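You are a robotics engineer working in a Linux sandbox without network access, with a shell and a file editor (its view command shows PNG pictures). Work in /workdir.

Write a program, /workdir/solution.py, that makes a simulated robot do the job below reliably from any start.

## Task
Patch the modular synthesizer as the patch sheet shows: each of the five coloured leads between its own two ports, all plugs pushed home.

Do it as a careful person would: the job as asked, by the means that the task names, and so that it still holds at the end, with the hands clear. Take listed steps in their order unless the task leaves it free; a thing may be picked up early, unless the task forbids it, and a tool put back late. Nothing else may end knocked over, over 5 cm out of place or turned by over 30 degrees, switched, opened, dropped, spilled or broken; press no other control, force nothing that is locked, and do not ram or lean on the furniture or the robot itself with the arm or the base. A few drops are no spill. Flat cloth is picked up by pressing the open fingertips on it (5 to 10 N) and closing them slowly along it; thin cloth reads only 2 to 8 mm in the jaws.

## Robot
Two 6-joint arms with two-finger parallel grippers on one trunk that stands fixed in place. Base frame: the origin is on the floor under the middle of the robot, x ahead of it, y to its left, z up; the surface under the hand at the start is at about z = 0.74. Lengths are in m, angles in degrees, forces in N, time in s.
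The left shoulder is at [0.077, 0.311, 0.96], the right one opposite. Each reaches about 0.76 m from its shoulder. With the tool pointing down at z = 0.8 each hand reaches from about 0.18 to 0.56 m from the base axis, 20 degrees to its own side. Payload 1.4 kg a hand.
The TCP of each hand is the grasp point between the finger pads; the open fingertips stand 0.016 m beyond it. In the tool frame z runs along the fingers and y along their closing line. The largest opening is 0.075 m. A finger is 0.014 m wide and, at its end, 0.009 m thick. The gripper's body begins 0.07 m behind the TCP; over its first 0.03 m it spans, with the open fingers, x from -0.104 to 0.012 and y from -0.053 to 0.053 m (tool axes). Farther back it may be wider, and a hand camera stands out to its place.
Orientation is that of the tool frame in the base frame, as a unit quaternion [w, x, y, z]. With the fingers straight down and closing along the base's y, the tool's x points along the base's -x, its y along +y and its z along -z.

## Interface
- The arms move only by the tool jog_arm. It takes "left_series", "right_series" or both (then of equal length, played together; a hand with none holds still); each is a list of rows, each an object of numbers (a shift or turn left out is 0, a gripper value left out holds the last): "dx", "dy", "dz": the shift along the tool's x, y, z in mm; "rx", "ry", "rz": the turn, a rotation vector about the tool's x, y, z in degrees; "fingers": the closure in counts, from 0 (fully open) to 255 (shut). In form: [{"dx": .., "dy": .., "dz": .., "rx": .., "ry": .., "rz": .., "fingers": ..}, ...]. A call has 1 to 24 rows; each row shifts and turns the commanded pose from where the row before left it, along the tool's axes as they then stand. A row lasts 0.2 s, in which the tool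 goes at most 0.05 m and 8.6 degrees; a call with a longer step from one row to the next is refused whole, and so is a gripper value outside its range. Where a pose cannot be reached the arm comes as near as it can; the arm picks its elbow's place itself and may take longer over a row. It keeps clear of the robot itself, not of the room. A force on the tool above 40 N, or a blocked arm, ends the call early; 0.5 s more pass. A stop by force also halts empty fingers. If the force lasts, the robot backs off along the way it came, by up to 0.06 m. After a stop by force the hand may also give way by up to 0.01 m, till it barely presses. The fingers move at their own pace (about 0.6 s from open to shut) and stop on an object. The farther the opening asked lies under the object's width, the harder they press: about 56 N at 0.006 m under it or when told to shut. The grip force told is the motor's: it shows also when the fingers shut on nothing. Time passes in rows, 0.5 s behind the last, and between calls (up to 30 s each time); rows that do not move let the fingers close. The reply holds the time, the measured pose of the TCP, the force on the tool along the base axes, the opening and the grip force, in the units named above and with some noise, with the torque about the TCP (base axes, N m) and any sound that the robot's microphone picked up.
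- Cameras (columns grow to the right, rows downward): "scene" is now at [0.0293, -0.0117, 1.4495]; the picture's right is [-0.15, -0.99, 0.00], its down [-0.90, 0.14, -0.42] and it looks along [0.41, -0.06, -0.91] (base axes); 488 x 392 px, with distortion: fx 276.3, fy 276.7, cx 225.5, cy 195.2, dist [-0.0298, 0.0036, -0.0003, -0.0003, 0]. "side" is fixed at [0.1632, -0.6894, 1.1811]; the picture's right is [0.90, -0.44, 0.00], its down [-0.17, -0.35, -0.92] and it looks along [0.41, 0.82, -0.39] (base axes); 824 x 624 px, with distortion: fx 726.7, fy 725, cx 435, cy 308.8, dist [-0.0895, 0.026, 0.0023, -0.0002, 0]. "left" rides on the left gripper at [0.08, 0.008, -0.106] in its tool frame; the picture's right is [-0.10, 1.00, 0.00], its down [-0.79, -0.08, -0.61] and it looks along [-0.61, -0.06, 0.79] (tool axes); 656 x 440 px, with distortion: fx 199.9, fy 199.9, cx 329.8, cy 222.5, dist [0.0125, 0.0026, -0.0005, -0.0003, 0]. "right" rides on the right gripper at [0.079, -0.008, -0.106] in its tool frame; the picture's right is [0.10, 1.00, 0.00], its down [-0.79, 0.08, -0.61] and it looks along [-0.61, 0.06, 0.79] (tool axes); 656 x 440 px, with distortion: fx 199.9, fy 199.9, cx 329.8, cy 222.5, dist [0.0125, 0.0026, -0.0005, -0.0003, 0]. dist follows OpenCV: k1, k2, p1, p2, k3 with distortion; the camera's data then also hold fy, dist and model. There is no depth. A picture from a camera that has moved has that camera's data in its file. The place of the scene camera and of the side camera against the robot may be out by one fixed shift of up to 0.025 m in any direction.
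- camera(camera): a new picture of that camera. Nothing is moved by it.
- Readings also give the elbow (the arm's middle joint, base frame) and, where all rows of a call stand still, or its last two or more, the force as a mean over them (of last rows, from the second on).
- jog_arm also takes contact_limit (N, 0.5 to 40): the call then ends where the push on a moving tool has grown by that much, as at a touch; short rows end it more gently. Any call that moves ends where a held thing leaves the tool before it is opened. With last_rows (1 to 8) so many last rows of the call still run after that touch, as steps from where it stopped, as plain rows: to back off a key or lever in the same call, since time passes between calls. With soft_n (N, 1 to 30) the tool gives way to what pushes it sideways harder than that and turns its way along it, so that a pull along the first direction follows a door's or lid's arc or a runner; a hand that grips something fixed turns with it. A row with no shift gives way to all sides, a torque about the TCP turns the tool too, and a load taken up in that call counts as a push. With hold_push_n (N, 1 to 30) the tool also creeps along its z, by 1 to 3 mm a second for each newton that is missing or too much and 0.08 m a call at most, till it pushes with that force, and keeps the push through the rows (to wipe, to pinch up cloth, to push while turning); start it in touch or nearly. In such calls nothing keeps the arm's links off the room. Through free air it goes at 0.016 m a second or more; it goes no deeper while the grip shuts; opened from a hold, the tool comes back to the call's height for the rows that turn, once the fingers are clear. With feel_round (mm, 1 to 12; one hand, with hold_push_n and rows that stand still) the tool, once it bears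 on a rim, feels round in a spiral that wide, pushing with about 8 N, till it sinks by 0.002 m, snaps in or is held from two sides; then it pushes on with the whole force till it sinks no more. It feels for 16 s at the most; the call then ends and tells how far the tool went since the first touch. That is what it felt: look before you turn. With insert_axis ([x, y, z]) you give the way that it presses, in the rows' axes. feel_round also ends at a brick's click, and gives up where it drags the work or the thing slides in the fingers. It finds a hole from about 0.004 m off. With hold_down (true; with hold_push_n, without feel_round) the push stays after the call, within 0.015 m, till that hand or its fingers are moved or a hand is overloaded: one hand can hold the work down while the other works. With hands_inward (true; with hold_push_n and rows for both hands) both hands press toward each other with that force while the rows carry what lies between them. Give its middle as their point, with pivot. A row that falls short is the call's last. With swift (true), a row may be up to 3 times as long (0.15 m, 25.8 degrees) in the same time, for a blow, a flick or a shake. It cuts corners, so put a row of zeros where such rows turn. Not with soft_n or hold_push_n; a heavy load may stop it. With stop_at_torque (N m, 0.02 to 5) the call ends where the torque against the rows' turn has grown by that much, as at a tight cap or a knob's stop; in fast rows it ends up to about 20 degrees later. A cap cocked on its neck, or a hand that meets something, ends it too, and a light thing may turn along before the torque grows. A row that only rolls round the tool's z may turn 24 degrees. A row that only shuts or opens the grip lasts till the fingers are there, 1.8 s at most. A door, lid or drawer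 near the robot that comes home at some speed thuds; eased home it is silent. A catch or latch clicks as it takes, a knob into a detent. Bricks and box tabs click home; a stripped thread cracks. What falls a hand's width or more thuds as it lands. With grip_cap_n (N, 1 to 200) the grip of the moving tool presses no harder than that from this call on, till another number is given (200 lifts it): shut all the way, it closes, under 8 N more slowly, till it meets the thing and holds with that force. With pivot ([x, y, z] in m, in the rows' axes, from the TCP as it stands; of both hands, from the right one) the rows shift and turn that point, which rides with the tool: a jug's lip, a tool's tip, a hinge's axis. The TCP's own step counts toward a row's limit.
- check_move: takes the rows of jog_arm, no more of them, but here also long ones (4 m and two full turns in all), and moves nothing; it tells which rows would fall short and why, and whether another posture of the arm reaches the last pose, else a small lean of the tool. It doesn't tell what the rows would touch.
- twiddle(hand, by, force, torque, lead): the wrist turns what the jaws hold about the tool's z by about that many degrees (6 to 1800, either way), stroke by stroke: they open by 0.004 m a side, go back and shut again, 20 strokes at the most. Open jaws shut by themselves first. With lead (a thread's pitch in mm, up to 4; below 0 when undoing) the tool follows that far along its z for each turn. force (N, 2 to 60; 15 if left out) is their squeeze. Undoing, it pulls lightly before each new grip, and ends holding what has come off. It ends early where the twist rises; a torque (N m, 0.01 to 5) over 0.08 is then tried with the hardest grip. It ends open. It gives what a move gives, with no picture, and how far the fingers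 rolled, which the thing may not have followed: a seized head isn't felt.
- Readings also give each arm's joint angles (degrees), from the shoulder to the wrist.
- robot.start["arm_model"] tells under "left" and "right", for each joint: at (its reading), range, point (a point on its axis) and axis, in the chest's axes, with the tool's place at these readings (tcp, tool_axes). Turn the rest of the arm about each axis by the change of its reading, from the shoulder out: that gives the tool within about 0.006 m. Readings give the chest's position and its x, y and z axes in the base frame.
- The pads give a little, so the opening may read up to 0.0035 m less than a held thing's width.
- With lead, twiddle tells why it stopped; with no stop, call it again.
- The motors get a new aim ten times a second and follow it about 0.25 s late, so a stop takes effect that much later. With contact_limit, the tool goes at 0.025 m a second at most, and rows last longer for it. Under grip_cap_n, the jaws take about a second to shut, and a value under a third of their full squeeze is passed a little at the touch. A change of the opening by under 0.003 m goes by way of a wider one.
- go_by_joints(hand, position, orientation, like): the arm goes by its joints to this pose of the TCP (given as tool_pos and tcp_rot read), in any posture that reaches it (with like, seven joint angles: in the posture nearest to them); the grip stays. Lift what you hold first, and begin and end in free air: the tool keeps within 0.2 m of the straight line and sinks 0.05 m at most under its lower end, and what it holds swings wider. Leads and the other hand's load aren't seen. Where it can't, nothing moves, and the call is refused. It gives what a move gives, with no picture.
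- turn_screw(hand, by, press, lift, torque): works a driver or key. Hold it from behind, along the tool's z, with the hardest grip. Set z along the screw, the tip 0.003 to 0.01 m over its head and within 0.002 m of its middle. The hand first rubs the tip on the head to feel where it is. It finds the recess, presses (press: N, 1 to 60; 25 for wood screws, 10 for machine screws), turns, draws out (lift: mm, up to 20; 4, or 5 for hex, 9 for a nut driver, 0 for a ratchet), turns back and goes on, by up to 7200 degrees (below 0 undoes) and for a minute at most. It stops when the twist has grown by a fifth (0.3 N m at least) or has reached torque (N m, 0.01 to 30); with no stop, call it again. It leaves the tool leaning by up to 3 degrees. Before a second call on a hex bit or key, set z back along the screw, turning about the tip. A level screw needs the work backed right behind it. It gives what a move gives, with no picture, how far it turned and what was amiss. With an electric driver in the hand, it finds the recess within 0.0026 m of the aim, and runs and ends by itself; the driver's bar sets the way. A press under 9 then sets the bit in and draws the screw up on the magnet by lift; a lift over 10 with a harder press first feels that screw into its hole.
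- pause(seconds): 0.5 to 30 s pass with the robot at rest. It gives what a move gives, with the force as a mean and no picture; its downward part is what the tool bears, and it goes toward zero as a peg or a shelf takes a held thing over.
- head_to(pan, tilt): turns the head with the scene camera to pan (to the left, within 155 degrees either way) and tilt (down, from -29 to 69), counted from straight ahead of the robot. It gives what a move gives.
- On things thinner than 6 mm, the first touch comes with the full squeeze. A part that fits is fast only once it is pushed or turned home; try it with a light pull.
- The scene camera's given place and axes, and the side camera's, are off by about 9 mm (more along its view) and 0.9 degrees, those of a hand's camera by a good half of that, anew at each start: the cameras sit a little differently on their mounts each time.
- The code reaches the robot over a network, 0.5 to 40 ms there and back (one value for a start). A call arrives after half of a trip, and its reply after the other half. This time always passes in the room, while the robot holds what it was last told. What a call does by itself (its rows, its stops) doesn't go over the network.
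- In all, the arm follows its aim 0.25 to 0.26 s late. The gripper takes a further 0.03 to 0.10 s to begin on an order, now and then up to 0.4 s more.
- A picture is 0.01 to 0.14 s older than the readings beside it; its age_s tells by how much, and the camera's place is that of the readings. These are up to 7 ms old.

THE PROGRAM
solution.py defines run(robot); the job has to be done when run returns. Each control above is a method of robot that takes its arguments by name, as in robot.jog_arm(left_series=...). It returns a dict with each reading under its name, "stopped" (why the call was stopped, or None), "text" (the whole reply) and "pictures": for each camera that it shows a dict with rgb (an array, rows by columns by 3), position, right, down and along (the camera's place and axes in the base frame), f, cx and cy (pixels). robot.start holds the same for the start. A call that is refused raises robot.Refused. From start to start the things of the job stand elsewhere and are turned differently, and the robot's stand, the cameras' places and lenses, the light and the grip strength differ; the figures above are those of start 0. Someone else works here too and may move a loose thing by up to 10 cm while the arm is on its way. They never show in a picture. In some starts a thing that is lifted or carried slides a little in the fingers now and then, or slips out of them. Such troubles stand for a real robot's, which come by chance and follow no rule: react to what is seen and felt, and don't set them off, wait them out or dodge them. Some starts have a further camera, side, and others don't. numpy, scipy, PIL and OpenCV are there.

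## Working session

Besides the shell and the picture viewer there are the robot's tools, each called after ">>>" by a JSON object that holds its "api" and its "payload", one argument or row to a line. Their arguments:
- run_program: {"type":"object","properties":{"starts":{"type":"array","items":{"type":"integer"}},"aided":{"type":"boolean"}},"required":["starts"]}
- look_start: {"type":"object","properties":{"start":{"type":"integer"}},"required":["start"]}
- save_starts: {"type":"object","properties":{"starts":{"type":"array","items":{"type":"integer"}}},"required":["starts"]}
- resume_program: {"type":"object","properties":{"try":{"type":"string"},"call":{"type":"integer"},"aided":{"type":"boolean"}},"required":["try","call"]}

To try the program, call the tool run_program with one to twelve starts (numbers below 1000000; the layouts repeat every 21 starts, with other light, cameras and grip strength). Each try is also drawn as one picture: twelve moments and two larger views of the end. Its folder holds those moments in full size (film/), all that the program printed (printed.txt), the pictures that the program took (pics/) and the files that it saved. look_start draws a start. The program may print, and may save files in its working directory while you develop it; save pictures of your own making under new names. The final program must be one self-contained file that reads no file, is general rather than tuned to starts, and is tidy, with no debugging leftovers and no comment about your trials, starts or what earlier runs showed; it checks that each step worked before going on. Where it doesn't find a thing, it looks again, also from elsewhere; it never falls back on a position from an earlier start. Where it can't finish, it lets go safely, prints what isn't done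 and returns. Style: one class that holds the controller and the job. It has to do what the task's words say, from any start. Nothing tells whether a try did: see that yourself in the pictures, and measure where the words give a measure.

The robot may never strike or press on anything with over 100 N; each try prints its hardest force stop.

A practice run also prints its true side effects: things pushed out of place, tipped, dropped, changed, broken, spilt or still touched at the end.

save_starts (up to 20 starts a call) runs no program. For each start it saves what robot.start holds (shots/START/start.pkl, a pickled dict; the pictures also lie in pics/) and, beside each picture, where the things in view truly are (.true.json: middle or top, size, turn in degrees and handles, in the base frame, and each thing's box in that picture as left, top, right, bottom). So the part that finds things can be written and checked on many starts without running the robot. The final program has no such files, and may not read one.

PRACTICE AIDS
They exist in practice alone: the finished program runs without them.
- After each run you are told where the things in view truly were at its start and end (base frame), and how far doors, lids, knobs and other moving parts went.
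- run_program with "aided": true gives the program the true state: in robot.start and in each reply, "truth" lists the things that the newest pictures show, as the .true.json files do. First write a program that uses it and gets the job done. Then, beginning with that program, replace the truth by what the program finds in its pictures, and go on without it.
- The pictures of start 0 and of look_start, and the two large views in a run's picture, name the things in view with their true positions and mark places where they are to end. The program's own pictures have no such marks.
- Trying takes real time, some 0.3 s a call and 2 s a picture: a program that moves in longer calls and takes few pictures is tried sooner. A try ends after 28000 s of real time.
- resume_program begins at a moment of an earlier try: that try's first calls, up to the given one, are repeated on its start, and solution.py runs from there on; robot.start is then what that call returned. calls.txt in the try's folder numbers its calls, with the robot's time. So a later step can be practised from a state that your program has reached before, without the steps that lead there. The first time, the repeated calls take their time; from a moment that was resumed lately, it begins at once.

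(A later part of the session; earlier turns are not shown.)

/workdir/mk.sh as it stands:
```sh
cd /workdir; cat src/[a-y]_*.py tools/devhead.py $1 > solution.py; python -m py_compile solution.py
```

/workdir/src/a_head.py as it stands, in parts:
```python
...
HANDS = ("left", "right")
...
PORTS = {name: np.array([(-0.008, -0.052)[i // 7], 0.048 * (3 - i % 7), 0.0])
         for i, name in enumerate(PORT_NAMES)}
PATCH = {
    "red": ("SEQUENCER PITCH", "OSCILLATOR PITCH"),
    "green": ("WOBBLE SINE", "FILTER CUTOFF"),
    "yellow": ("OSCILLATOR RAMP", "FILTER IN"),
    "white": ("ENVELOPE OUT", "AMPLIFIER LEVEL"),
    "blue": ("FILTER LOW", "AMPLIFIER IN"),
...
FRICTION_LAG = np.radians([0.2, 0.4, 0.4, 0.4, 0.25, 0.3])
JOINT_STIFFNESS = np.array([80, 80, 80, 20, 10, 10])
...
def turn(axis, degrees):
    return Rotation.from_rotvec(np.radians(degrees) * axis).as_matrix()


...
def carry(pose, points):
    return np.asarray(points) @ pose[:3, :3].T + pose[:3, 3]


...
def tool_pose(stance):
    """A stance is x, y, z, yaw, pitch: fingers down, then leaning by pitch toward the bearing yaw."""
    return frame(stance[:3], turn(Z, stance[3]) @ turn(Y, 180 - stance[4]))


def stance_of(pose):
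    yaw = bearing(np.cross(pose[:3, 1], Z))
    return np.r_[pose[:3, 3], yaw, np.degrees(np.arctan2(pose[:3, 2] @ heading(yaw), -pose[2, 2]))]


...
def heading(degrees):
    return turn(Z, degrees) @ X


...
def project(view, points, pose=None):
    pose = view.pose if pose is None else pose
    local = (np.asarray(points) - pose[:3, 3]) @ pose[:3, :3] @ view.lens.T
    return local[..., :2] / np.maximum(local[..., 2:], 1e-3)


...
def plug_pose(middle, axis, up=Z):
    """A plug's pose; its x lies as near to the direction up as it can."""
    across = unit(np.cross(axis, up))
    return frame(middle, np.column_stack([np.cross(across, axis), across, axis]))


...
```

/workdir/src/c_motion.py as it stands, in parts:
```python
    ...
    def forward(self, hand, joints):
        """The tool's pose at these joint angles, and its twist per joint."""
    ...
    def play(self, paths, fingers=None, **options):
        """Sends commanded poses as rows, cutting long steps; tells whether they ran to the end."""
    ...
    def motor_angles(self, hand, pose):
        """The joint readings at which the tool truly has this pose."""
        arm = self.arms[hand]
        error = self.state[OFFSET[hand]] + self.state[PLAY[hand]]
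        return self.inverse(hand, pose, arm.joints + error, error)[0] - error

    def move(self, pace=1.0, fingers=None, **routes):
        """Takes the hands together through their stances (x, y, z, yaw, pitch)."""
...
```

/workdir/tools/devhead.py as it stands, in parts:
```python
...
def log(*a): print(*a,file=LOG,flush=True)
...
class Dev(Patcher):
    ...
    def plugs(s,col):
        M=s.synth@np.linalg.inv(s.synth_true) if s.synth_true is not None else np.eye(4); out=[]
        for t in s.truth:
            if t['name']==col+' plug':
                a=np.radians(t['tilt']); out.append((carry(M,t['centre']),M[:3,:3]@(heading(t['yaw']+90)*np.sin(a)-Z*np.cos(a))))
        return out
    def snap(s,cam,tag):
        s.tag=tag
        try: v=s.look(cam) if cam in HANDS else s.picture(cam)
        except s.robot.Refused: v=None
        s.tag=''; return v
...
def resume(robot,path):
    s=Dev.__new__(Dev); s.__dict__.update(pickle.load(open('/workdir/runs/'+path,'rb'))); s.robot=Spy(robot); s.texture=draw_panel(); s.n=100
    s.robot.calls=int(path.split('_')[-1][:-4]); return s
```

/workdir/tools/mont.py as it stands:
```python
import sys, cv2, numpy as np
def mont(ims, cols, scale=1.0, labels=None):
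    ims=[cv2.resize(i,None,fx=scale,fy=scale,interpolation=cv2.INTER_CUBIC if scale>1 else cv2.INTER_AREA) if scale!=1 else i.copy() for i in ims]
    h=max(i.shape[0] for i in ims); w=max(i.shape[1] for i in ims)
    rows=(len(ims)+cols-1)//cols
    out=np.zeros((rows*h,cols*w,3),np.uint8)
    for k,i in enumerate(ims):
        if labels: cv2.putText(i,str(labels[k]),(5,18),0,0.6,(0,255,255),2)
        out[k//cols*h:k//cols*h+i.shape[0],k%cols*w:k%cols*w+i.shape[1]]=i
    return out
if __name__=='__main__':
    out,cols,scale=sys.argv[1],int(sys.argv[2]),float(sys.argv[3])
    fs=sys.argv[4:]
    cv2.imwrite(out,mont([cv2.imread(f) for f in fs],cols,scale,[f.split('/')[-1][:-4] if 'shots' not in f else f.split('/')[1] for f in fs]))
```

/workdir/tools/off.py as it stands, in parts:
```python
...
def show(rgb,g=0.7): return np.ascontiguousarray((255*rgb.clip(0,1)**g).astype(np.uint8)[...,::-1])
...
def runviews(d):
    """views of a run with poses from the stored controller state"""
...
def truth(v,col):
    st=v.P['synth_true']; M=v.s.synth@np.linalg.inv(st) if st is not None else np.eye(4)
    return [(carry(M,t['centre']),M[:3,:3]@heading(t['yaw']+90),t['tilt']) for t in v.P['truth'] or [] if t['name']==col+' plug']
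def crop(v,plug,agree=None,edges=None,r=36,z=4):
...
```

```bash
cd /workdir && cat runs/025_start1/log.txt | cut -c1-200; ls runs/025_start1
```

```text
  look 100_left_a (14, np.float64(27.3), array([0.1, 0.2, 0.1]))
inhand left [-6.9  1.   8.9] tilt 3 pitch 60.0
  look 101_right_a (14, np.float64(3.0), array([ 0.4, -0.1,  0.2]))
inhand right [ 3.7  1.2 11.2] tilt 8 pitch 60.0
  look 102_left_hover (14, np.float64(1.4), array([-0.8, -1.6,  0.2]))
  look 103_right_watch (11, np.float64(1.3), array([-1.1,  1.3, -0.6]))
inhand left [-7.1 -0.1 11. ] tilt 4 pitch 60.1
--- try [0, 0] 2.5
  settle left [ 0.9 -0.6  2. ] -> [2.2 1.1 1.5] 4
hover [1.6 2.1 5.6]
down [-1.7 -0.5 -3.1]
sp 1.0 [-1.2 -1.2 -3.6]
pr 5 [-2.3 -0.1 -5.1]
pr 9 [-2.4 -1.2 -9.4]
pr 13 [ -2.3  -2.2 -11.9]
pr 17 [ -4.   -2.2 -15.4]
pr 21 [ -3.5  -4.2 -17.2]
home [-0.2 -1.4 -9.8]
  STOP 84 stopped in row 1 (left hand): the arm was blocked; the commanded pose is now the measured one
pull 16
  look 104_left_hover (13, np.float64(1.1), array([-0.1,  0.7, -0.3]))
  look 105_right_watch (11, np.float64(2.0), array([ 0.1, -0.5, -0.3]))
inhand left [-7.4  0.1 11.3] tilt 2 pitch 58.9
--- try [0.003, 0] 2.5
  settle left [-5.2  0.4 -2.2] -> [-0.1  0.1 -0.4] 4
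hover [2.7 0.1 3.5]
down [ 0.7  0.9 -1.1]
sp 1.0 [ 1.2 -0.  -1.5]
sp 2.0 [ 1.6 -1.4 -1.5]
sp 3.0 [-0.6 -0.6 -6.3]
pr 5 [-1.3 -0.1 -8. ]
pr 9 [ -2.4   1.  -10.2]
pr 13 [ -2.9   0.3 -13.5]
pr 17 [ -3.2  -2.8 -15.9]
pr 21 [ -4.3  -3.4 -17.8]
home [  0.3  -0.7 -10. ]
pull 16
  look 106_left_hover (14, np.float64(1.0), array([ 0.1,  0.7, -0.3]))
  look 107_right_watch (11, np.float64(0.1), array([-0.1,  0.1, -0.1]))
inhand left [-7.4  0.4 11. ] tilt 3 pitch 59.2
--- try [0, 0.003] 2.5
  settle left [-3.1 -1.  -1.8] -> [-1.   0.5 -1.3] 4
hover [-1.2  3.   2.7]
down [-0.8  2.3 -1.2]
sp 1.0 [-0.4  1.  -1.3]
sp 2.0 [ 0.5  0.7 -1.9]
sp 3.0 [ 0.6  0.8 -2.9]
sp 4.0 [ 0.7  0.8 -3.3]
sp 5.0 [ 1.2  0.3 -3.8]
pr 5 [ 0.4  0.9 -5.8]
pr 9 [ -0.6   1.4 -10.6]
pr 13 [ -0.9  -0.7 -13.8]
pr 17 [ -1.6  -1.3 -16. ]
pr 21 [ -1.9  -2.9 -18.1]
home [ 1.7 -0.  -9.8]
pull 13
  look 108_left_hover (14, np.float64(0.5), array([ 0.1,  0.5, -0.2]))
  look 109_right_watch (11, np.float64(0.2), array([ 0. , -0. , -0.1]))
inhand left [-7.  -0.4 10.8] tilt 4 pitch 59.3
--- try [-0.003, 0] 2.5
  settle left [-2.2  0.9 -1.4] -> [-1.4  0.4 -2. ] 4
hover [-4.6 -0.3  1.9]
down [-4.9 -0.8 -1.1]
sp 1.0 [-4.2 -1.5 -1.1]
sp 2.0 [-4.  -1.1 -1.1]
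sp 3.0 [-3.2 -1.4 -0.9]
sp 4.0 [-2.6 -1.  -0.7]
sp 5.0 [-1.6 -0.6 -1.2]
sp 6.0 [ 0.3 -1.2 -2.3]
sp 7.0 [ 0.9 -1.4 -2.5]
sp 8.0 [ 0.9 -0.9 -2.6]
sp 9.0 [ 2.1 -1.8 -2.2]
  look 110_left_hover (14, np.float64(0.8), array([-0.7, -1.3, -0.2]))
  look 111_right_watch (11, np.float64(0.1), array([-0. ,  0. , -0.1]))
inhand left [-7.7 -0.5 10.8] tilt 4 pitch 59.0
--- try [0, -0.003] 2.5
  settle left [-2.3  0.6 -1.3] -> [-1.3  1.5 -1.8] 4
hover [-2.1 -2.4  2.2]
down [-1.7 -3.9 -0.6]
sp 1.0 [-0.7 -3.9 -0.6]
sp 2.0 [-0.7 -4.1 -0.9]
sp 3.0 [-0.4 -4.  -0.6]
sp 4.0 [ 1.4 -3.2 -1.4]
sp 5.0 [ 1.8 -2.1 -3.3]
sp 6.0 [ 1.9 -2.2 -3.4]
sp 7.0 [ 2.6 -2.4 -1.8]
sp 8.0 [ 2.9 -3.2 -1.1]
sp 9.0 [ 2.8 -2.8 -1.7]
  look 112_left_hover (13, np.float64(1.1), array([-0.8, -0.8,  0.2]))
  look 113_right_watch (12, np.float64(0.9), array([-0.1,  0.2, -0.1]))
inhand left [-7.3 -0.  11.8] tilt 3 pitch 59.7
--- try [0.003, 0] 1.5
  settle left [-4.5  0.3 -2.1] -> [-0.3  0.6 -0.6] 2
hover [2.5 0.4 3.4]
down [-0.3 -0.8 -0.9]
sp 1.0 [ 1.1 -1.7 -1.8]
sp 2.0 [ 2.  -1.1 -2.7]
sp 3.0 [ 2.2 -1.3 -3.6]
pr 5 [ 1.   0.2 -6. ]
pr 9 [ 0.3  0.2 -9.8]
pr 13 [ -0.3  -0.8 -13.8]
pr 17 [ -1.   -1.6 -16.4]
  STOP 187 stopped in row 1 (left hand): the arm was blocked (hand on something outside); the commanded pose is now the measured one
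100_left_a.pkl
100_left_a.png
101_right_a.pkl
101_right_a.png
102_left_hover.pkl
102_left_hover.png
103_right_watch.pkl
103_right_watch.png
104_left_hover.pkl
104_left_hover.png
105_right_watch.pkl
105_right_watch.png
106_left_hover.pkl
106_left_hover.png
107_right_watch.pkl
107_right_watch.png
108_left_hover.pkl
108_left_hover.png
109_right_watch.pkl
109_right_watch.png
110_left_hover.pkl
110_left_hover.png
111_right_watch.pkl
111_right_watch.png
112_left_hover.pkl
112_left_hover.png
113_right_watch.pkl
113_right_watch.png
calls.txt
film
film.png
log.txt
pics
printed.txt
solution.py
```

```bash
cd /workdir && cat > src/g_insert.py <<'EOF'

    def pin_tip(self, hand):
        return carry(self.pose(hand), self.arms[hand].held.tip)

    def upright(self, hand, point, yaw):
        """The stance in which the held plug stands upright with its tip at this point."""
        held = self.arms[hand].held
        stance = np.r_[np.zeros(3), yaw, held.slant]
        stance[:3] = point - carry(tool_pose(stance), held.tip)
        return stance

    def bear(self, hand, points, yaw, forces):
        """Leads the pin's tip through these points, bending the soft arm so that it exerts these forces."""
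        arm = self.arms[hand]
        last, path = arm.joints, []
        for point, force in zip(*np.broadcast_arrays(np.atleast_2d(points), forces)):
            arm.stance = self.upright(hand, point, yaw)
            joints = self.motor_angles(hand, tool_pose(arm.stance))
            pose, slopes = self.forward(hand, joints)
            torques = slopes.T @ np.r_[force, np.cross(pose[:3, :3] @ arm.held.tip, force)]
            lead = self.ff * FRICTION_LAG * np.tanh((joints - last) / 0.001)
            path.append(self.forward(hand, joints + lead + torques / JOINT_STIFFNESS)[0])
            last = joints
        return self.play({hand: path})
EOF
cat > e8.py <<'EOF'
def inhand(s,h,col):
    T=np.linalg.inv(s.pose(h)); c,a=min(s.plugs(col),key=lambda p:np.linalg.norm(carry(T,p[0]))); tilt=np.degrees(np.arccos(-a[2])); c=carry(T,c)
    log('inhand',h,(c*1000).round(1),'tilt',round(tilt),'pitch',stance_of(s.pose(h))[4].round(1)); return c
def hold(s,h,c,slant): s.arms[h].held=SimpleNamespace(slant=slant,tip=c+.0255*turn(Y,slant)@Z)
def run(robot):
    s=resume(robot,'019_start1/ctl_60.pkl'); s.robot.most=9; col='red'; L,R=[carry(s.synth,PORTS[n]) for n in PATCH[col]]; h='left'; yaw=-30
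    s.snap('left','a'); cl=inhand(s,'left',col); s.snap('right','a'); cr=inhand(s,'right',col); hold(s,'left',cl,60); hold(s,'right',cr,64)
    s.move(pace=.6,left=s.upright('left',L+.04*Z,-30),right=s.upright('right',L+[-.02,-.2,.05],55))
    s.move(pace=.6,left=s.upright('left',L+.028*Z,-30)); s.snap('left','hover'); cl=inhand(s,'left',col); hold(s,'left',cl,60); L=carry(s.synth,PORTS[PATCH[col][0]])
    aim=L+[-.02,0,0]; tip=lambda: ((s.pin_tip(h)-aim)*1000@turn(Z,yaw)).round(1)
    for ff,F0,mu in((.7,2.5,0),(.7,2.5,.25),(1.,2.5,.25),(.7,4,.25),(.7,1.5,.25)):
        s.ff=ff; log('---',ff,F0,mu)
        s.bear(h,aim+.012*Z,yaw,0*Z); s.bear(h,aim+np.outer([.009,.006,.003],Z),yaw,0*Z); log('hover',tip())
        s.bear(h,aim+np.outer([.0015,0,-.0005,-.001],Z),yaw,np.outer([0,0,-F0/2,-F0],Z)); log('down',tip())
        for r in (.002,.004):
            out=[]
            for q in range(5):
                T=np.array([90*q-60,90*q-30,90*q])+yaw
                s.bear(h,[aim-.001*Z+r*heading(t) for t in T],yaw,[F0*(mu*heading(t+90)-Z) for t in T]); out.append(tip())
            log(r,*out)
        s.bear(h,s.pin_tip(h),yaw,-7*Z); log('press',tip())
EOF
sh mk.sh e8.py
```

```text
(no output)
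```

>>> {"api": "resume_program", "payload": {
  "try": "019_start1",
  "call": 60,
  "aided": true
}}

```text
start 1: the program ran to its end; ended at 145 s after 75 calls; force stops 0; side effects: ms red lead a is still touched; ms red lead b is still touched; picture: runs/026_start1/film.png
truly, at the start (base frame, m): red synth lead middle [0.304, -0.059, 0.743]; red plug middle [0.4, -0.043, 0.746], turned -93.0 degrees; red plug middle [0.398, -0.085, 0.746], turned -93.0 degrees; yellow synth lead middle [0.39, 0.304, 0.743]; yellow plug middle [0.488, 0.304, 0.746], turned -103.0 degrees; yellow plug middle [0.479, 0.263, 0.746], turned -103.0 degrees; green synth lead middle [0.453, -0.21, 0.743]; green plug middle [0.551, -0.203, 0.746], turned -98.0 degrees; green plug middle [0.545, -0.245, 0.746], turned -98.0 degrees; blue synth lead middle [0.302, 0.119, 0.743]; blue plug middle [0.395, 0.149, 0.746], turned -84.0 degrees; blue plug middle [0.399, 0.108, 0.746], turned -84.0 degrees; white synth lead middle [0.279, 0.039, 0.743]; white plug middle [0.371, 0.073, 0.746], turned -82.0 degrees; white plug middle [0.377, 0.031, 0.746], turned -82.0 degrees; low block middle [0.305, 0.368, 0.755], turned -94.0 degrees
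truly, at the end (base frame, m): red synth lead middle [0.542, 0.098, 0.909]; red plug middle [0.517, -0.01, 0.867], turned 99.0 degrees; red plug middle [0.523, 0.191, 0.815], turned 148.0 degrees; yellow synth lead middle [0.39, 0.304, 0.743]; yellow plug middle [0.488, 0.304, 0.746], turned -103.0 degrees; yellow plug middle [0.479, 0.263, 0.746], turned -103.0 degrees; green synth lead middle [0.453, -0.21, 0.743]; green plug middle [0.551, -0.203, 0.746], turned -98.0 degrees; green plug middle [0.545, -0.245, 0.746], turned -98.0 degrees; blue synth lead middle [0.302, 0.119, 0.743]; blue plug middle [0.395, 0.149, 0.746], turned -84.0 degrees; blue plug middle [0.399, 0.108, 0.746], turned -84.0 degrees; white synth lead middle [0.279, 0.039, 0.743]; white plug middle [0.371, 0.073, 0.746], turned -82.0 degrees; white plug middle [0.377, 0.031, 0.746], turned -82.0 degrees; modular synthesizer middle [0.556, 0.048, 0.766], turned -86.0 degrees
```

```bash
cd /workdir && cat runs/026_start1/log.txt | tr -s ' ' | cut -c1-200
```

```text
 look 100_left_a (14, np.float64(27.4), array([0.1, 0.2, 0.1]))
inhand left [-6.9 1. 8.9] tilt 3 pitch 60.0
 look 101_right_a (14, np.float64(3.0), array([ 0.4, -0.1, 0.2]))
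inhand right [ 3.7 1.2 11.2] tilt 8 pitch 60.0
 look 102_left_hover (14, np.float64(1.2), array([-0.6, -1.7, -0. ]))
inhand left [-7.2 0.4 10.2] tilt 3 pitch 59.9
--- 0.7 2.5 0
hover [-1. -0.7 1.3]
down [-0.1 -0.6 -0.6]
0.002 [ 0.2 -0.7 -0.4] [0.2 0.2 0.3] [-0.1 -0.6 -0.1] [-0.2 -2. -0.4] [ 0.4 -0.7 -0.4]
0.004 [ 3.2 -0.9 -0.4] [ 1.2 2.1 -0.3] [-2.3 -0.9 0.1] [-1.8 -1.4 -0.5] [ 3.3 1.3 -0.2]
press [ 3. 0.1 -1.4]
--- 0.7 2.5 0.25
hover [-1.3 -0.3 2.3]
down [-1. 0.6 -0.6]
0.002 [ 0.5 1.6 -0.5] [ 0.4 1.5 -0.2] [-0.2 -1.5 0.3] [ 0.1 -1.5 -0.3] [ 1. 1.3 -0.5]
0.004 [ 2.2 2.5 -0.5] [ 1. 2.8 -0. ] [-1.7 -1.6 0.2] [-0.8 -1.8 -0.2] [ 2.3 2.5 -0.5]
press [ 1.5 1.8 -1.5]
--- 1.0 2.5 0.25
hover [-1.7 0.3 2.3]
down [-0.5 1.1 -0.3]
0.002 [ 1.6 1.1 -0.3] [0.7 2.2 0. ] [-1. -0.9 -0.1] [-0.3 -1.1 -0.3] [ 0.5 1.9 -0.4]
0.004 [ 3.1 2.4 -0.4] [0.3 3.1 0.2] [-2.5 -1.1 -0.2] [-0.4 -1.6 -0.4] [ 3.2 2.6 -0.7]
press [ 2.9 2. -1.3]
--- 0.7 4 0.25
hover [-2.2 0.1 0.7]
down [-0.9 0.5 -0.5]
0.002 [ 0.5 1.1 -0.8] [-0.5 1.3 -0.8] [-0.4 -0.7 -0.8] [ 0.2 -1.4 -0.8] [-0.2 2. -1. ]
0.004 [ 0.7 2.6 -0.9] [-0.5 2.1 -0.8] [-1.5 -2.3 -0.4] [-0.7 -1.9 -0.6] [ 1.4 2.3 -1. ]
press [ 1.3 1.6 -1.3]
--- 0.7 1.5 0.25
hover [-2.4 0.2 2.5]
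down [0. 0.7 0.9]
0.002 [1.7 1.7 1.1] [1.4 2.3 1.4] [-0.2 -0.8 1.5] [ 0.7 -0.8 1.1] [2. 2.2 1.3]
0.004 [3.8 2.5 0.8] [2.6 3.3 1.5] [-1.9 -0.5 1.7] [-0.3 -1.2 1.3] [3.4 2.1 1. ]
press [ 2.8 2.5 -0. ]
```

```bash
cd /workdir && grep -l snap runs/*/log.txt runs/*/printed.txt 2>/dev/null; for f in $(grep -l snap runs/*/log.txt); do echo $f; grep -v "look\|settle\|pull\|spiral" $f | tr -s ' ' | cut -c1-130 | head -70; done
```

```text
runs/013_start1/printed.txt
```

```bash
cd /workdir && cat runs/013_start1/printed.txt | tr -s ' ' | cut -c1-200 | head -40; tail -32 runs/013_start1/solution.py | cut -c1-220; for r in 020 021; do echo == $r; grep -v "look\|settle\|pull\|spiral" runs/${r}_start1/log.txt | tr -s ' ' | cut -c1-130 | head -40; done
```

```text
 > heard: snap
18 moved [-0.5 -0.6 -4.8] [([0.542, 0.145, 0.802], 224.0, 4), ([0.467, 0.006, 0.911], 40.0, 112)] F [-5.5, -1.6, 16.6] D [-0.04 -5.48 -4.27 -7.29 -0.79 0.48]
22 moved [-0.9 -0.8 -6.4] [([0.542, 0.145, 0.802], 224.0, 4), ([0.467, 0.007, 0.911], 40.0, 113)] F [-9.9, -1.2, 24.7] D [-0.19 -7.35 -5.2 -8.36 -1.47 0.45]
27 moved [ -4.7 -0.5 -13.4] [([0.542, 0.145, 0.802], 224.0, 4), ([0.467, 0.007, 0.911], 40.0, 113)] F [-12.6, 1.9, 28.9] D [ -0.14 -8.75 -5.7 -10.66 -1.71 0.69]
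 STOP stopped in row 2 (left hand): the force on the tool passed its limit at 40 N (the readings are from after the stop); the commanded pose is now the measured one
 > stops so far: 1, the hardest at 40 N
 > stopped in row 2 (left hand): the force on the tool passed its limit at 40 N (the readings are from after the stop); the commanded pose is now the measured one
32 moved [ 0.2 -2.5 -1.8] [([0.542, 0.145, 0.802], 224.0, 4), ([0.471, 0.011, 0.914], 41.0, 114)] F [-3.6, 0.9, 5.2] D [ -0.12 -12.75 -6.85 -12.22 -2.14 0.01]
Traceback (most recent call last):
 File "solution.py", line 100, in run
 qc=q+np.degrees(tau/K); go([qc,qc]); d.pic(h,f'F{F}')
 ~~^^^^^^^^^
 File "solution.py", line 95, in go
 poses=[A.fk(q) for q in qs]; d.jog(h,d.rows(pc,Rc,poses)); pc,Rc=poses[-1]
 ~~~~~^^^^^^^^^^^^^^^^^^^^^^^
 File "solution.py", line 22, in jog
 s.r=s.robot.jog_arm(**{h+'_series':rows[i:i+24]},**kw)
 ~~~~~~~~~~~~~~~^^^^^^^^^^^^^^^^^^^^^^^^^^^^^^^^^^^
Refused: row 1 steps farther than a row can; nothing moved
    def ik(s,p,R,q0=None,it=60):
        q=np.array(s.at if q0 is None else q0,float)
        for _ in range(it):
            pp,RR,P,A=s.fk(q,True)
            e=np.r_[p-pp,0.2*Ro.from_matrix(R@RR.T).as_rotvec()]
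            if np.linalg.norm(e)<1e-5: break
            J=np.vstack([np.cross(A,pp-P).T,0.2*A.T])
            d=np.degrees(np.linalg.solve(J.T@J+1e-5*np.eye(6),J.T@e))
            d*=min(1,20/np.abs(d).max())
            q=np.clip(q+d,s.rng[:,0],s.rng[:,1])
        return q,np.linalg.norm(e)
    def margin(s,q): return np.minimum(q-s.rng[:,0],s.rng[:,1]-q).min()
def run(robot):
    d=Dev(robot); h='left'; A=Arm(pickle.load(open('/workdir/shots/1/start.pkl','rb')),h)
    def tp(): return [(t['centre'],t['yaw']+90,t['tilt']) for t in d.plugs('red')]
    q0=np.array(d.r[h+'_joint angles'])[[0,1,3,4,5,6]]
    def meas(): return A.ik(*d.pose(h),q0)[0]
    pc,Rc=A.fk(meas()-[0.03,-4.64,-2.87,-5.96,-0.65,0.53]); p0,R=d.pose(h)
    def go(qs):
        nonlocal pc,Rc
        poses=[A.fk(q) for q in qs]; d.jog(h,d.rows(pc,Rc,poses)); pc,Rc=poses[-1]
    K=np.array([80,80,80,20,10,10.])
    for F in(18,22,27,32,15,0):
        p,_=d.pose(h); g=np.r_[p0[:2],p[2]]
        q=A.ik(g,R,q0)[0]; pp,_,P,Ax=A.fk(q,True); tau=np.cross(Ax,pp-0.025*Z-P)@(-F*Z)
        qc=q+np.degrees(tau/K); go([qc,qc]); d.pic(h,f'F{F}')
        p,_=d.pose(h); q=meas()
        print(F,'moved',((p-p0)*1000).round(1),tp(),'F',d.r[h+'_force'],'D',(q-qc).round(2))
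    d.grip(h,150); p,R=d.pose(h)
    d.move(h,p-0.04*R[:,2]); d.move(h,[0.36,0.25,0.92],tool(-25,30)); d.pic('side','left_gone'); print(tp())
    d.move('right',[0.42,0.03,0.85],tool(45,0)); d.pic('side','A_low'); print(tp())
    d.grip('right',100); p,R=d.pose('right'); d.move('right',p+[-0.03,-0.05,0.06]); robot.pause(seconds=3); d.pic('side','free'); print(tp()); d.pic('right','free'); d.pic('scene','free')
== 020
inhand left [-6.9 1. 8.9] tilt 3 pitch 60.0
inhand right [ 3.7 1.2 11.2] tilt 8 pitch 60.0
 STOP 63 stopped in row 8 (left hand): the force on the tool passed its limit at 45 N (the readings are from after the stop); the 
 > 63 left hand out of reach, approached as far as the arm can: row 7 (row 7: the arm would meet the robot's body; short by 0.01 m
 > 63 right hand out of reach, approached as far as the arm can: row 7 (row 7: the arm would meet the robot's body; short by 0.014
 > 63 stopped in row 8 (left hand): the force on the tool passed its limit at 45 N (the readings are from after the stop); the com
--- try [0, 0] 0
 STOP 66 stopped in row 3 (left hand): the force on the tool passed its limit at 44 N (the readings are from after the stop); the 
 > 66 left hand out of reach, approached as far as the arm can: row 2 (row 2: the arm would meet the robot's body; short by 0.027 
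 > 66 stopped in row 3 (left hand): the force on the tool passed its limit at 44 N (the readings are from after the stop); the com
hover [-114.6 -191.1 -40.7]
 STOP 68 stopped in row 4 (left hand): the force on the tool passed its limit at 48 N (the readings are from after the stop); the 
 > 68 stopped in row 4 (left hand): the force on the tool passed its limit at 48 N (the readings are from after the stop); the com
down [-114.6 -189.8 -36.3]
 > 69 left hand out of reach, approached as far as the arm can: row 1 (row 1: joint 4 at its end (1 is at the shoulder); short by 
press 3 [-123. -190.5 -40.8] [-0.4 5.1 26.6]
press 6 [-115.2 -191.8 -38.5] [-1.4 6.4 32.5]
 STOP 71 stopped in row 1 (left hand): the force on the tool passed its limit at 57 N (the readings are from after the stop); the 
 > 71 stopped in row 1 (left hand): the force on the tool passed its limit at 57 N (the readings are from after the stop); the com
press 10 [-112.6 -188.1 -36.2] [ 0.6 -0.4 0.9]
 > 72 left hand out of reach, approached as far as the arm can: row 1 (row 1: the arm would meet the robot's body; short by 0.027 
press 14 [-118.6 -190.8 -38.7] [ 3.5 3.4 18.1]
 > 73 left hand out of reach, approached as far as the arm can: row 1 (row 1: the arm would meet the robot's body; short by 0.015 
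press 18 [-119.9 -190.4 -40.1] [ 1.6 2.9 13.5]
 > 74 left hand out of reach, approached as far as the arm can: row 1 (row 1: the arm would meet the robot's body; short by 0.014 
press 22 [-119.9 -190.4 -40.1] [ 1.7 3.3 13.7]
inhand left [-3.3 -4.9 19.8] tilt 45 pitch 86.1
home [112.9 -7.6 116. ] [(array([ 0.4042, -0.0373, 0.858 ]), array([-0.8652, -0.2436, -0.4384])), (array([0.633 , 0.1275, 0.924 ])
== in call 76 t 83.8 [('left', 0.0097, array([-28.5, -10.4, -4.6])), ('right', 0.0098, array([17.2, 13.2, 9.1]))]
 STOP 77 stopped in row 2 (left hand): the force on the tool passed its limit at 40 N (the readings are from after the stop); the 
 > 77 left hand out of reach, approached as far as the arm can: row 1 (row 1: the arm is stretched; short by 0.018 m and 2.0 degre
 > 77 stopped in row 2 (left hand): the force on the tool passed its limit at 40 N (the readings are from after the stop); the com
inhand left [-5.5 -2.7 12.4] tilt 29 pitch 85.2
synth [0.5506 0.0459 0.065 ]
--- try [0.004, 0] 0
 STOP 81 stopped in row 14 (left hand): the force on the tool passed its limit at 43 N (the readings are from after the stop); the
 > 81 stopped in row 14 (left hand): the force on the tool passed its limit at 43 N (the readings are from after the stop); the co
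hover [ 78.1 -40.3 35.4]
 STOP 83 stopped in row 21 (left hand): the force on the tool passed its limit at 43 N (the readings are from after the stop); the
 > 83 stopped in row 21 (left hand): the force on the tool passed its limit at 43 N (the readings are from after the stop); the co
== 021
inhand left [-6.9 1. 8.9] tilt 3 pitch 60.0
inhand right [ 3.7 1.2 11.2] tilt 8 pitch 60.0
--- try [0, 0] 0
hover [-0.4 0.4 4.5]
down [4.1 0.8 0.5]
== in call 77 t 84.1 [('left', 0.0095, array([-4.5, 0.8, 2.6])), ('right', 0.0096, array([-2. , -1.2, 0.1]))]
inhand left [-7.4 0.2 11.1] tilt 3 pitch 59.9
synth [0.5506 0.0455 0.065 ]
--- try [0.004, 0] 0
hover [4.7 0.3 4.6]
down [ 8.4 2.5 -0.4]
== in call 90 t 102.2 [('left', 0.0095, array([-3.2, -0.2, 2.7])), ('right', 0.0096, array([-0.8, -1.6, 0.1]))]
inhand left [-7.3 0.1 10.5] tilt 4 pitch 60.1
synth [0.5505 0.046 0.0653]
--- try [0, 0.004] 0
hover [-0.2 4.7 4.5]
down [ 4.3 6.4 -0. ]
== in call 102 t 119.5 [('left', 0.0095, array([-4. , 1.9, 2.1])), ('right', 0.0096, array([-1.3, -0.3, -0.4]))]
inhand left [-7.7 -0.1 11.1] tilt 3 pitch 59.9
synth [0.5505 0.046 0.0653]
--- try [0, 0] 7
hover [ 0.1 -0.3 4.9]
down [ 2.5 1. -1.1]
press 3 [ 4.3 3.2 -4.6] [-2.4 -0.9 2.3]
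press 6 [ 4.1 3.3 -5.7] [-0.5 -0.6 5.3]
press 10 [ 3.9 2.8 -8. ] [0.1 0.1 8.6]
press 14 [ 3.3 2.1 -12.8] [ 2. -0.8 9.4]
press 18 [ 2.7 0.9 -15.3] [-3.6 1.3 18. ]
press 22 [ 2.6 0.2 -16.8] [-5.8 1.1 22.5]
inhand left [-9.2 -5.6 7.8] tilt 13 pitch 69.7
home [ 5.5 2.9 -9.1] [(array([ 0.5131, -0.0176, 0.866 ]), array([-0.0698, 0.0005, -0.9976])), (array([0.5304, 0.1873, 0.808 ]), ar
== in call 119 t 133.5 [('left', 0.0095, array([-5.5, 0.6, 5.6])), ('right', 0.0096, array([-2. , -0.3, 0.4]))]
inhand left [ -7.7 -27. 18.2] tilt 13 pitch 72.2
synth [0.5556 0.0349 0.0525]
--- try [0, 0] -7
hover [-0.9 1. 4.1]
down [ 2. 2. -5.1]
press 3 [ 1.3 1.7 -6.5] [-4.4 0.7 3.1]
press 6 [ 1. 1. -7.8] [-1. 0.1 7.3]
press 10 [ 0.3 2. -9.3] [-2.6 -0.3 10.8]
```

```bash
cd /workdir && python tools/mont.py v/a.png 2 1.3 runs/025_start1/104_left_hover.png runs/025_start1/105_right_watch.png && python - <<'EOF'
import cv2
a=cv2.imread('/workdir/v/a.png'); cv2.imwrite('/workdir/v/a.png',a[::-1,::-1])
EOF
```

```text
(no output)
```

View /workdir/v/a.png

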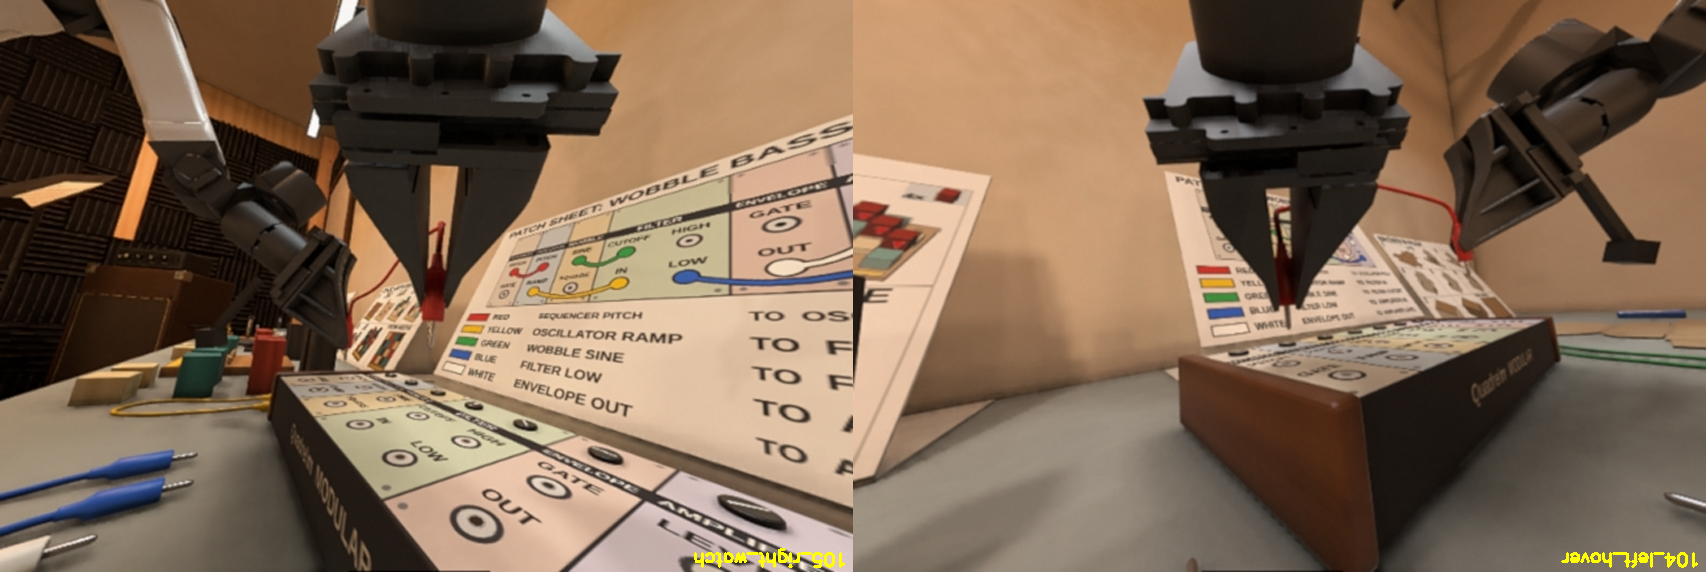

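```bash
cd /workdir && cat > /tmp/t2.py <<'EOF'
exec(open('/workdir/tools/off.py').read())
ims=[]
for k,col in enumerate(PATCH):
    V=runviews(f'runs/024_start{k}')
    for h in HANDS:
        for v in V:
            if v.name.endswith('both'):
                T=v.s.pose(h); tr=min(truth(v,col),key=lambda p:np.linalg.norm(p[0]-T[:3,3]))
                P=plug_pose(tr[0],-Z,X); im=crop(v,P,np.zeros(40),r=36,z=3)
                c=np.round(project(v,P[:3,3])).astype(int); r=36
                im=cv2.resize(cv2.copyMakeBorder(show(v.rgb),200,200,200,200,0)[c[1]+200-r-12:c[1]+200+r+12,c[0]+200-r:c[0]+200+r],None,fx=3,fy=3,interpolation=cv2.INTER_CUBIC)[::-1,::-1].copy()
                ims.append(im); 
                if v.cam==h: print(col,h,(carry(np.linalg.inv(T),tr[0])*1000).round(1),tr[2],stance_of(T)[4].round(1))
cv2.imwrite('v/a.png',mont(ims,8))
EOF
python /tmp/t2.py
```

```text
red left [-0.6  0.8 12.8] 3 59.9
red right [ 0.2  1.8 13.5] 2 59.3
green left [-0.9  0.6 15.1] 2 60.0
green right [-1.6  0.3 13.2] 0 59.4
yellow left [-2.2  1.  14.4] 8 59.3
yellow right [-1.2  0.8 11.6] 4 60.0
white left [ 2.4  0.7 12. ] 4 59.2
white right [-1.5 -0.7 15.2] 1 59.6
blue left [ 0.8 -1.8 12.3] 5 59.3
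blue right [-0.6 -0.4 13.1] 3 59.9
```

View /workdir/v/a.png

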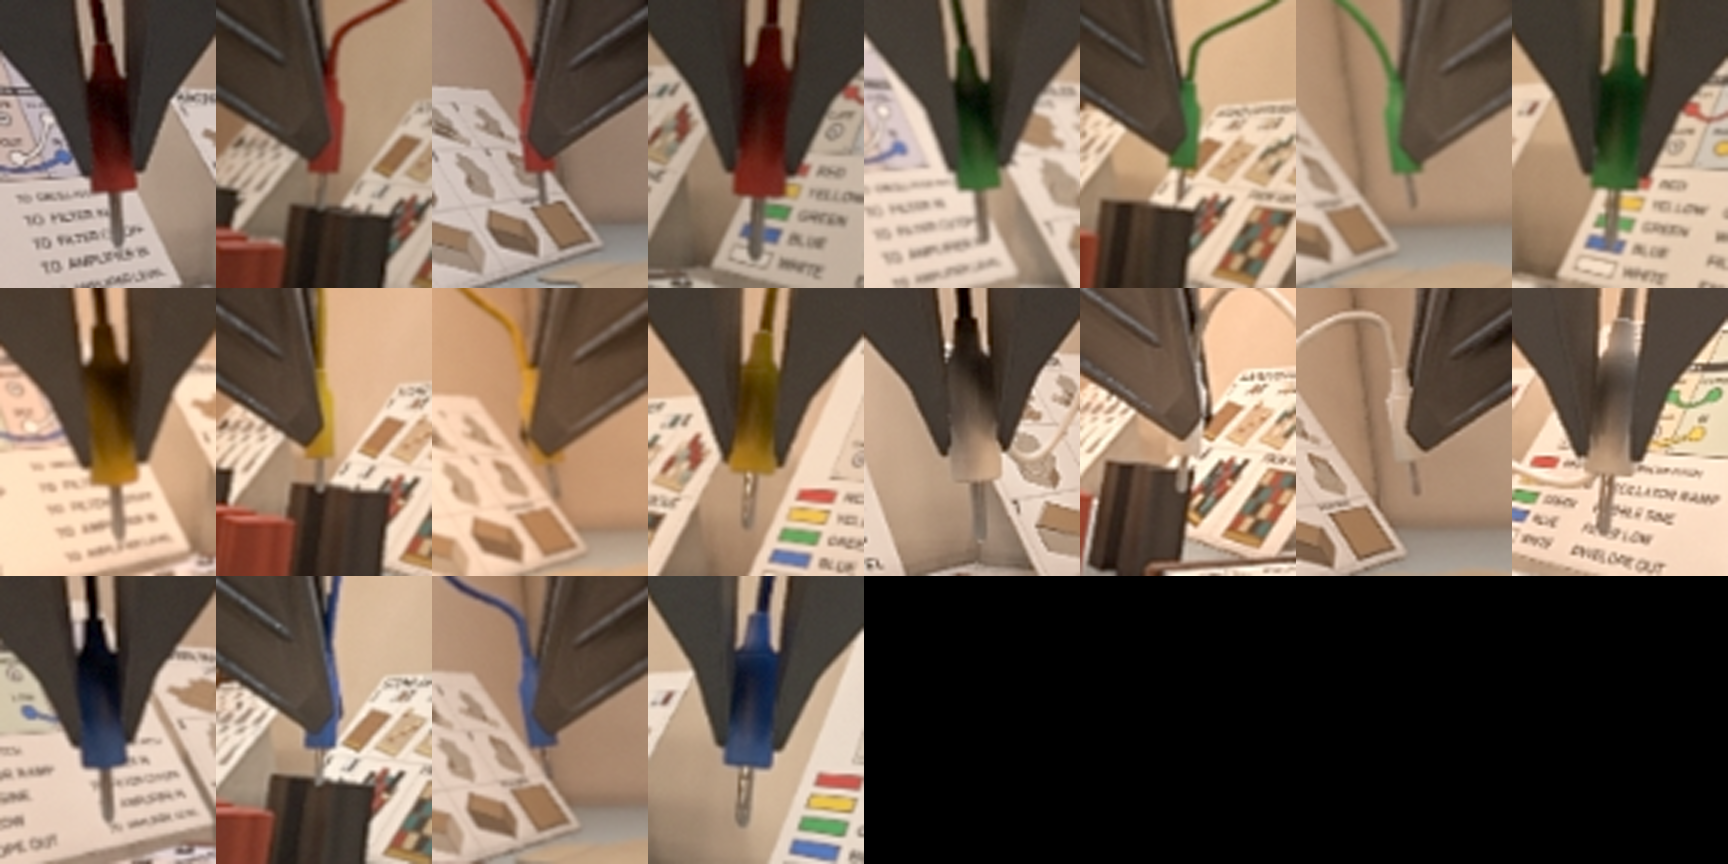

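```bash
cd /workdir && cat > e8.py <<'EOF'
def inhand(s,h,col):
    T=np.linalg.inv(s.pose(h)); c,a=min(s.plugs(col),key=lambda p:np.linalg.norm(carry(T,p[0]))); tilt=np.degrees(np.arccos(-a[2])); c=carry(T,c)
    log('inhand',h,(c*1000).round(1),'tilt',round(tilt),'pitch',stance_of(s.pose(h))[4].round(1)); return c
def hold(s,h,c,slant): s.arms[h].held=SimpleNamespace(slant=slant,tip=c+.0255*turn(Y,slant)@Z)
def pull(s,h,yaw):
    a=s.arms[h]; z=s.pin_tip(h)[2]
    for F in (5,9,13,16,19):
        s.bear(h,s.pin_tip(h),yaw,F*Z)
        if s.pin_tip(h)[2]-z>.014: break
    log('pull',F); a.stance=a.stance+[0,0,.04,0,0]; s.move(**{h:a.stance})
def run(robot):
    s=resume(robot,'019_start1/ctl_60.pkl'); s.robot.most=9; col='red'; L,R=[carry(s.synth,PORTS[n]) for n in PATCH[col]]; h='left'; yaw=-30; s.ff=.9; a=s.arms[h]
    s.snap('left','a'); cl=inhand(s,'left',col); s.snap('right','a'); cr=inhand(s,'right',col); hold(s,'left',cl,60); hold(s,'right',cr,64)
    s.move(pace=.6,left=s.upright('left',L+.04*Z,-30),right=s.upright('right',L+[-.02,-.2,.05],55))
    tip=lambda: ((s.pin_tip(h)-L)*1000@turn(Z,yaw)).round(1)
    def st():
        T=s.pose(h); r=robot.camera(camera='left') if 0 else s.robot.last
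        t=min([t for t in r['truth'] if t['name']=='red plug'],key=lambda t:t['centre'][2])
        return tip(),'p',stance_of(T)[4].round(1),'r',np.degrees(T[2,1]).round(1),(a.force@turn(Z,yaw)).round(),t['centre'][2],t['tilt']
    for slant,err,mode in ((60,[.003,0],'plain'),(57,[-.003,0],'plain'),(63,[0,.003],'plain'),(60,[0,-.003],'wiggle')):
        log('---',slant,err,mode); a.held.slant=slant
        s.move(pace=.6,left=s.upright('left',L+.028*Z,-30)); s.snap('left','hover'); cl=inhand(s,'left',col); hold(s,'left',cl,slant); L=carry(s.synth,PORTS[PATCH[col][0]])
        aim=L+turn(Z,yaw)@np.r_[err,0]; F0=2.8
        s.bear(h,aim+np.outer([.02,.014,.009,.006,.003,.0015,0,-.0005,-.001],Z),yaw,np.outer([0]*7+[-F0/2,-F0],Z)); log('down',tip())
        for r in (0,.002,.0035,.005,.0065):
            if r:
                T=np.arange(0,400,30)
                s.bear(h,[aim-.001*Z+r*heading(t) for t in T],yaw,[F0*(.25*heading(t+90)-Z) for t in T]); log(r,tip())
            s.bear(h,s.pin_tip(h),yaw,-8*Z); log('test',tip())
            if tip()[2]<-3.5: break
        else: continue
        n=len(s.sounds)
        for F in (11,14,17,20,20):
            if mode=='wiggle':
                p=s.pin_tip(h)
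                for d in (-4,4,0):
                    a.held.slant=slant+d; s.bear(h,p,yaw,-F*Z); log('  w',d,*st())
            else: s.bear(h,s.pin_tip(h),yaw,-F*Z); log('pr',F,*st())
            if len(s.sounds)>n: break
        s.bear(h,s.pin_tip(h),yaw,-4*Z); s.bear(h,s.pin_tip(h),yaw,0*Z); log('rest',*st())
        pull(s,h,yaw)
EOF
sh mk.sh e8.py
```

```text
(no output)
```

>>> {"api": "resume_program", "payload": {
  "try": "019_start1",
  "call": 60,
  "aided": true
}}

```text
start 1: the program crashed; ended at 142 s after 74 calls; force stops 0; side effects: ms red lead a is still touched; ms red lead b is still touched; picture: runs/027_start1/film.png
truly, at the start (base frame, m): red synth lead middle [0.304, -0.059, 0.743]; red plug middle [0.4, -0.043, 0.746], turned -93.0 degrees; red plug middle [0.398, -0.085, 0.746], turned -93.0 degrees; yellow synth lead middle [0.39, 0.304, 0.743]; yellow plug middle [0.488, 0.304, 0.746], turned -103.0 degrees; yellow plug middle [0.479, 0.263, 0.746], turned -103.0 degrees; green synth lead middle [0.453, -0.21, 0.743]; green plug middle [0.551, -0.203, 0.746], turned -98.0 degrees; green plug middle [0.545, -0.245, 0.746], turned -98.0 degrees; blue synth lead middle [0.302, 0.119, 0.743]; blue plug middle [0.395, 0.149, 0.746], turned -84.0 degrees; blue plug middle [0.399, 0.108, 0.746], turned -84.0 degrees; white synth lead middle [0.279, 0.039, 0.743]; white plug middle [0.371, 0.073, 0.746], turned -82.0 degrees; white plug middle [0.377, 0.031, 0.746], turned -82.0 degrees; low block middle [0.305, 0.368, 0.755], turned -94.0 degrees
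truly, at the end (base frame, m): red synth lead middle [0.555, 0.097, 0.901]; red plug middle [0.516, -0.009, 0.865], turned 100.0 degrees; red plug middle [0.539, 0.191, 0.806], turned 151.0 degrees; yellow synth lead middle [0.39, 0.304, 0.743]; yellow plug middle [0.488, 0.304, 0.746], turned -103.0 degrees; yellow plug middle [0.479, 0.263, 0.746], turned -103.0 degrees; green synth lead middle [0.453, -0.21, 0.743]; green plug middle [0.551, -0.203, 0.746], turned -98.0 degrees; green plug middle [0.545, -0.245, 0.746], turned -98.0 degrees; blue synth lead middle [0.302, 0.119, 0.743]; blue plug middle [0.395, 0.149, 0.746], turned -84.0 degrees; blue plug middle [0.399, 0.108, 0.746], turned -84.0 degrees; white synth lead middle [0.279, 0.039, 0.743]; white plug middle [0.371, 0.073, 0.746], turned -82.0 degrees; white plug middle [0.377, 0.031, 0.746], turned -82.0 degrees; modular synthesizer middle [0.556, 0.048, 0.766], turned -86.0 degrees
Traceback (most recent call last):
  File "solution.py", line 728, in run
    a.held.slant=slant+d; s.bear(h,p,yaw,-F*Z); log('  w',d,*st())
                          ~~~~~~^^^^^^^^^^^^^^
  File "solution.py", line 641, in bear
    return self.play({hand: path})
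           ~~~~~~~~~^^^^^^^^^^^^^^
  File "solution.py", line 386, in play
    reply = self.robot.jog_arm(**{hand + "_series": rows[first:first + 24]
  File "solution.py", line 655, in g
    if s.stops>=s.most: raise SystemError('stops')
                        ^^^^^^^^^^^^^^^^^^^^^^^^^^
SystemError: stops
```

```bash
cd /workdir && cat runs/027_start1/log.txt | grep -v look | tr -s ' ' | cut -c1-200
```

```text
inhand left [-6.9 1. 8.9] tilt 3 pitch 60.0
inhand right [ 3.7 1.2 11.2] tilt 8 pitch 60.0
--- 60 [0.003, 0] plain
inhand left [-7.5 -0.3 10.8] tilt 4 pitch 60.0
down [ 2.2 0.1 -0.8]
test [ 1.9 -0.4 -2.2]
0.002 [ 2.5 1.4 -0. ]
test [ 2.1 -0.7 -1.9]
0.0035 [ 2.2 1.4 -0.1]
test [ 1.8 -0.5 -1.7]
0.005 [-1.8 1.8 -7.4]
test [-2.8 0.6 -9.4]
pr 11 [ -2.9 0.5 -10. ] p 60.7 r 0.4 [ 0. -0. 9.] 0.808 5
pr 14 [ -4. 0.1 -12.2] p 60.7 r 0.0 [-3. -3. 13.] 0.807 5
pr 17 [ -4.2 -1.6 -13.9] p 60.9 r 0.1 [ 1. 1. 14.] 0.807 6
 STOP 77 stopped in row 1 (left hand): the arm was blocked (hand on something outside); the commanded pose is now the measured one
pr 20 [-0.5 -1.3 -8.9] p 62.6 r 0.8 [-1. -0. 2.] 0.806 6
pr 20 [ -3.7 -3.9 -15.8] p 60.3 r -0.4 [-8. -0. 20.] 0.806 5
rest [-0.2 -0.6 -8.8] p 60.5 r 0.1 [-5. -3. 2.] 0.806 4
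pull 16
--- 57 [-0.003, 0] plain
inhand left [-7.2 -0.4 10.5] tilt 1 pitch 56.1
down [-1.4 1.2 -2.5]
test [-2.3 1.1 -7.7]
pr 11 [ -2.3 0.8 -12.3] p 57.3 r 0.2 [-0. -1. 11.] 0.806 1
pr 14 [ -3.6 0.1 -14.5] p 57.3 r 0.0 [-3. -1. 14.] 0.806 2
pr 17 [ -3.8 -1.6 -15.6] p 57.5 r -0.1 [-4. -1. 17.] 0.806 2
pr 20 [ -3.7 -3.7 -16.6] p 58.2 r -0.1 [-4. 1. 21.] 0.806 3
pr 20 [ -3.5 -3.7 -16.5] p 58.4 r 0.0 [-6. 0. 21.] 0.806 3
rest [ 0. -0.2 -9.1] p 57.8 r 0.3 [-1. 0. -0.] 0.806 1
pull 16
--- 63 [0, 0.003] plain
inhand left [-8. -0.1 11.9] tilt 5 pitch 61.3
down [-2.3 0.1 -5.7]
test [-2.7 -1. -9.5]
pr 11 [ -2.6 -2.4 -10.1] p 63.6 r 0.0 [-0. 1. 11.] 0.808 7
pr 14 [ -3.4 -3.1 -12. ] p 63.7 r 0.1 [-3. -0. 12.] 0.808 8
 STOP 108 stopped in row 1 (left hand): the arm was blocked; the commanded pose is now the measured one
pr 17 [-0.7 -0.8 -7.1] p 65.4 r 0.9 [-2. 1. 3.] 0.807 8
 STOP 109 stopped in row 4 (left hand): the arm was blocked; the commanded pose is now the measured one
pr 20 [-1.3 0.4 -7.6] p 64.7 r 0.7 [1. 1. 1.] 0.807 8
 STOP 110 stopped in row 4 (left hand): the arm was blocked; the commanded pose is now the measured one
pr 20 [-1.2 -0.4 -8.1] p 64.8 r 0.9 [ 0. -0. 2.] 0.807 8
rest [-1.3 1. -7.9] p 63.3 r -0.1 [-4. -0. 2.] 0.807 6
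 STOP 115 stopped in row 1 (left hand): the arm was blocked; the commanded pose is now the measured one
 STOP 116 stopped in row 3 (left hand): the arm was blocked; the commanded pose is now the measured one
pull 19
--- 60 [0, -0.003] wiggle
inhand left [-8. -0.1 11.5] tilt 2 pitch 59.8
down [-1.2 -0.4 -1.5]
test [-1.7 1.1 -6. ]
 w -4 [ -1.3 -1. -11.8] p 56.8 r 0.3 [-2. -1. 9.] 0.806 1
 w 4 [ -1.6 1. -11.1] p 64.6 r 0.5 [6. 2. 4.] 0.806 7
 w 0 [ -1.4 -0.6 -12. ] p 61.1 r 0.0 [-2. -0. 8.] 0.806 3
 w -4 [ -1.9 -2.2 -14.3] p 57.5 r -0.5 [-7. 0. 16.] 0.806 0
 w 4 [ -1.5 -0. -13.6] p 65.3 r 0.1 [ 1. -0. 12.] 0.806 6
 w 0 [ -1.3 -2. -13.9] p 61.8 r -0.0 [-4. -1. 11.] 0.806 3
 w -4 [ -1.6 -2.6 -15.2] p 58.0 r -0.1 [-6. -0. 18.] 0.806 1
 STOP 130 stopped in row 1 (left hand): the arm was blocked (hand on something outside); the commanded pose is now the measured one
 w 4 [ 1.9 0.7 -8.4] p 67.1 r 0.6 [-0. 0. 3.] 0.806 5
 w 0 [ -0.9 -2.5 -15.1] p 61.8 r -0.2 [-5. -1. 16.] 0.806 1
 w -4 [ -1.1 -3.4 -16.4] p 57.9 r -0.6 [-8. -1. 20.] 0.806 3
 STOP 133 stopped in row 1 (left hand): the arm was blocked (hand on something outside); the commanded pose is now the measured one
 w 4 [ 2.6 -0.4 -8.6] p 67.5 r 0.6 [1. 1. 2.] 0.806 3
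 STOP 134 stopped in row 4 (left hand): the arm was blocked (hand on something outside); the commanded pose is now the measured one
```

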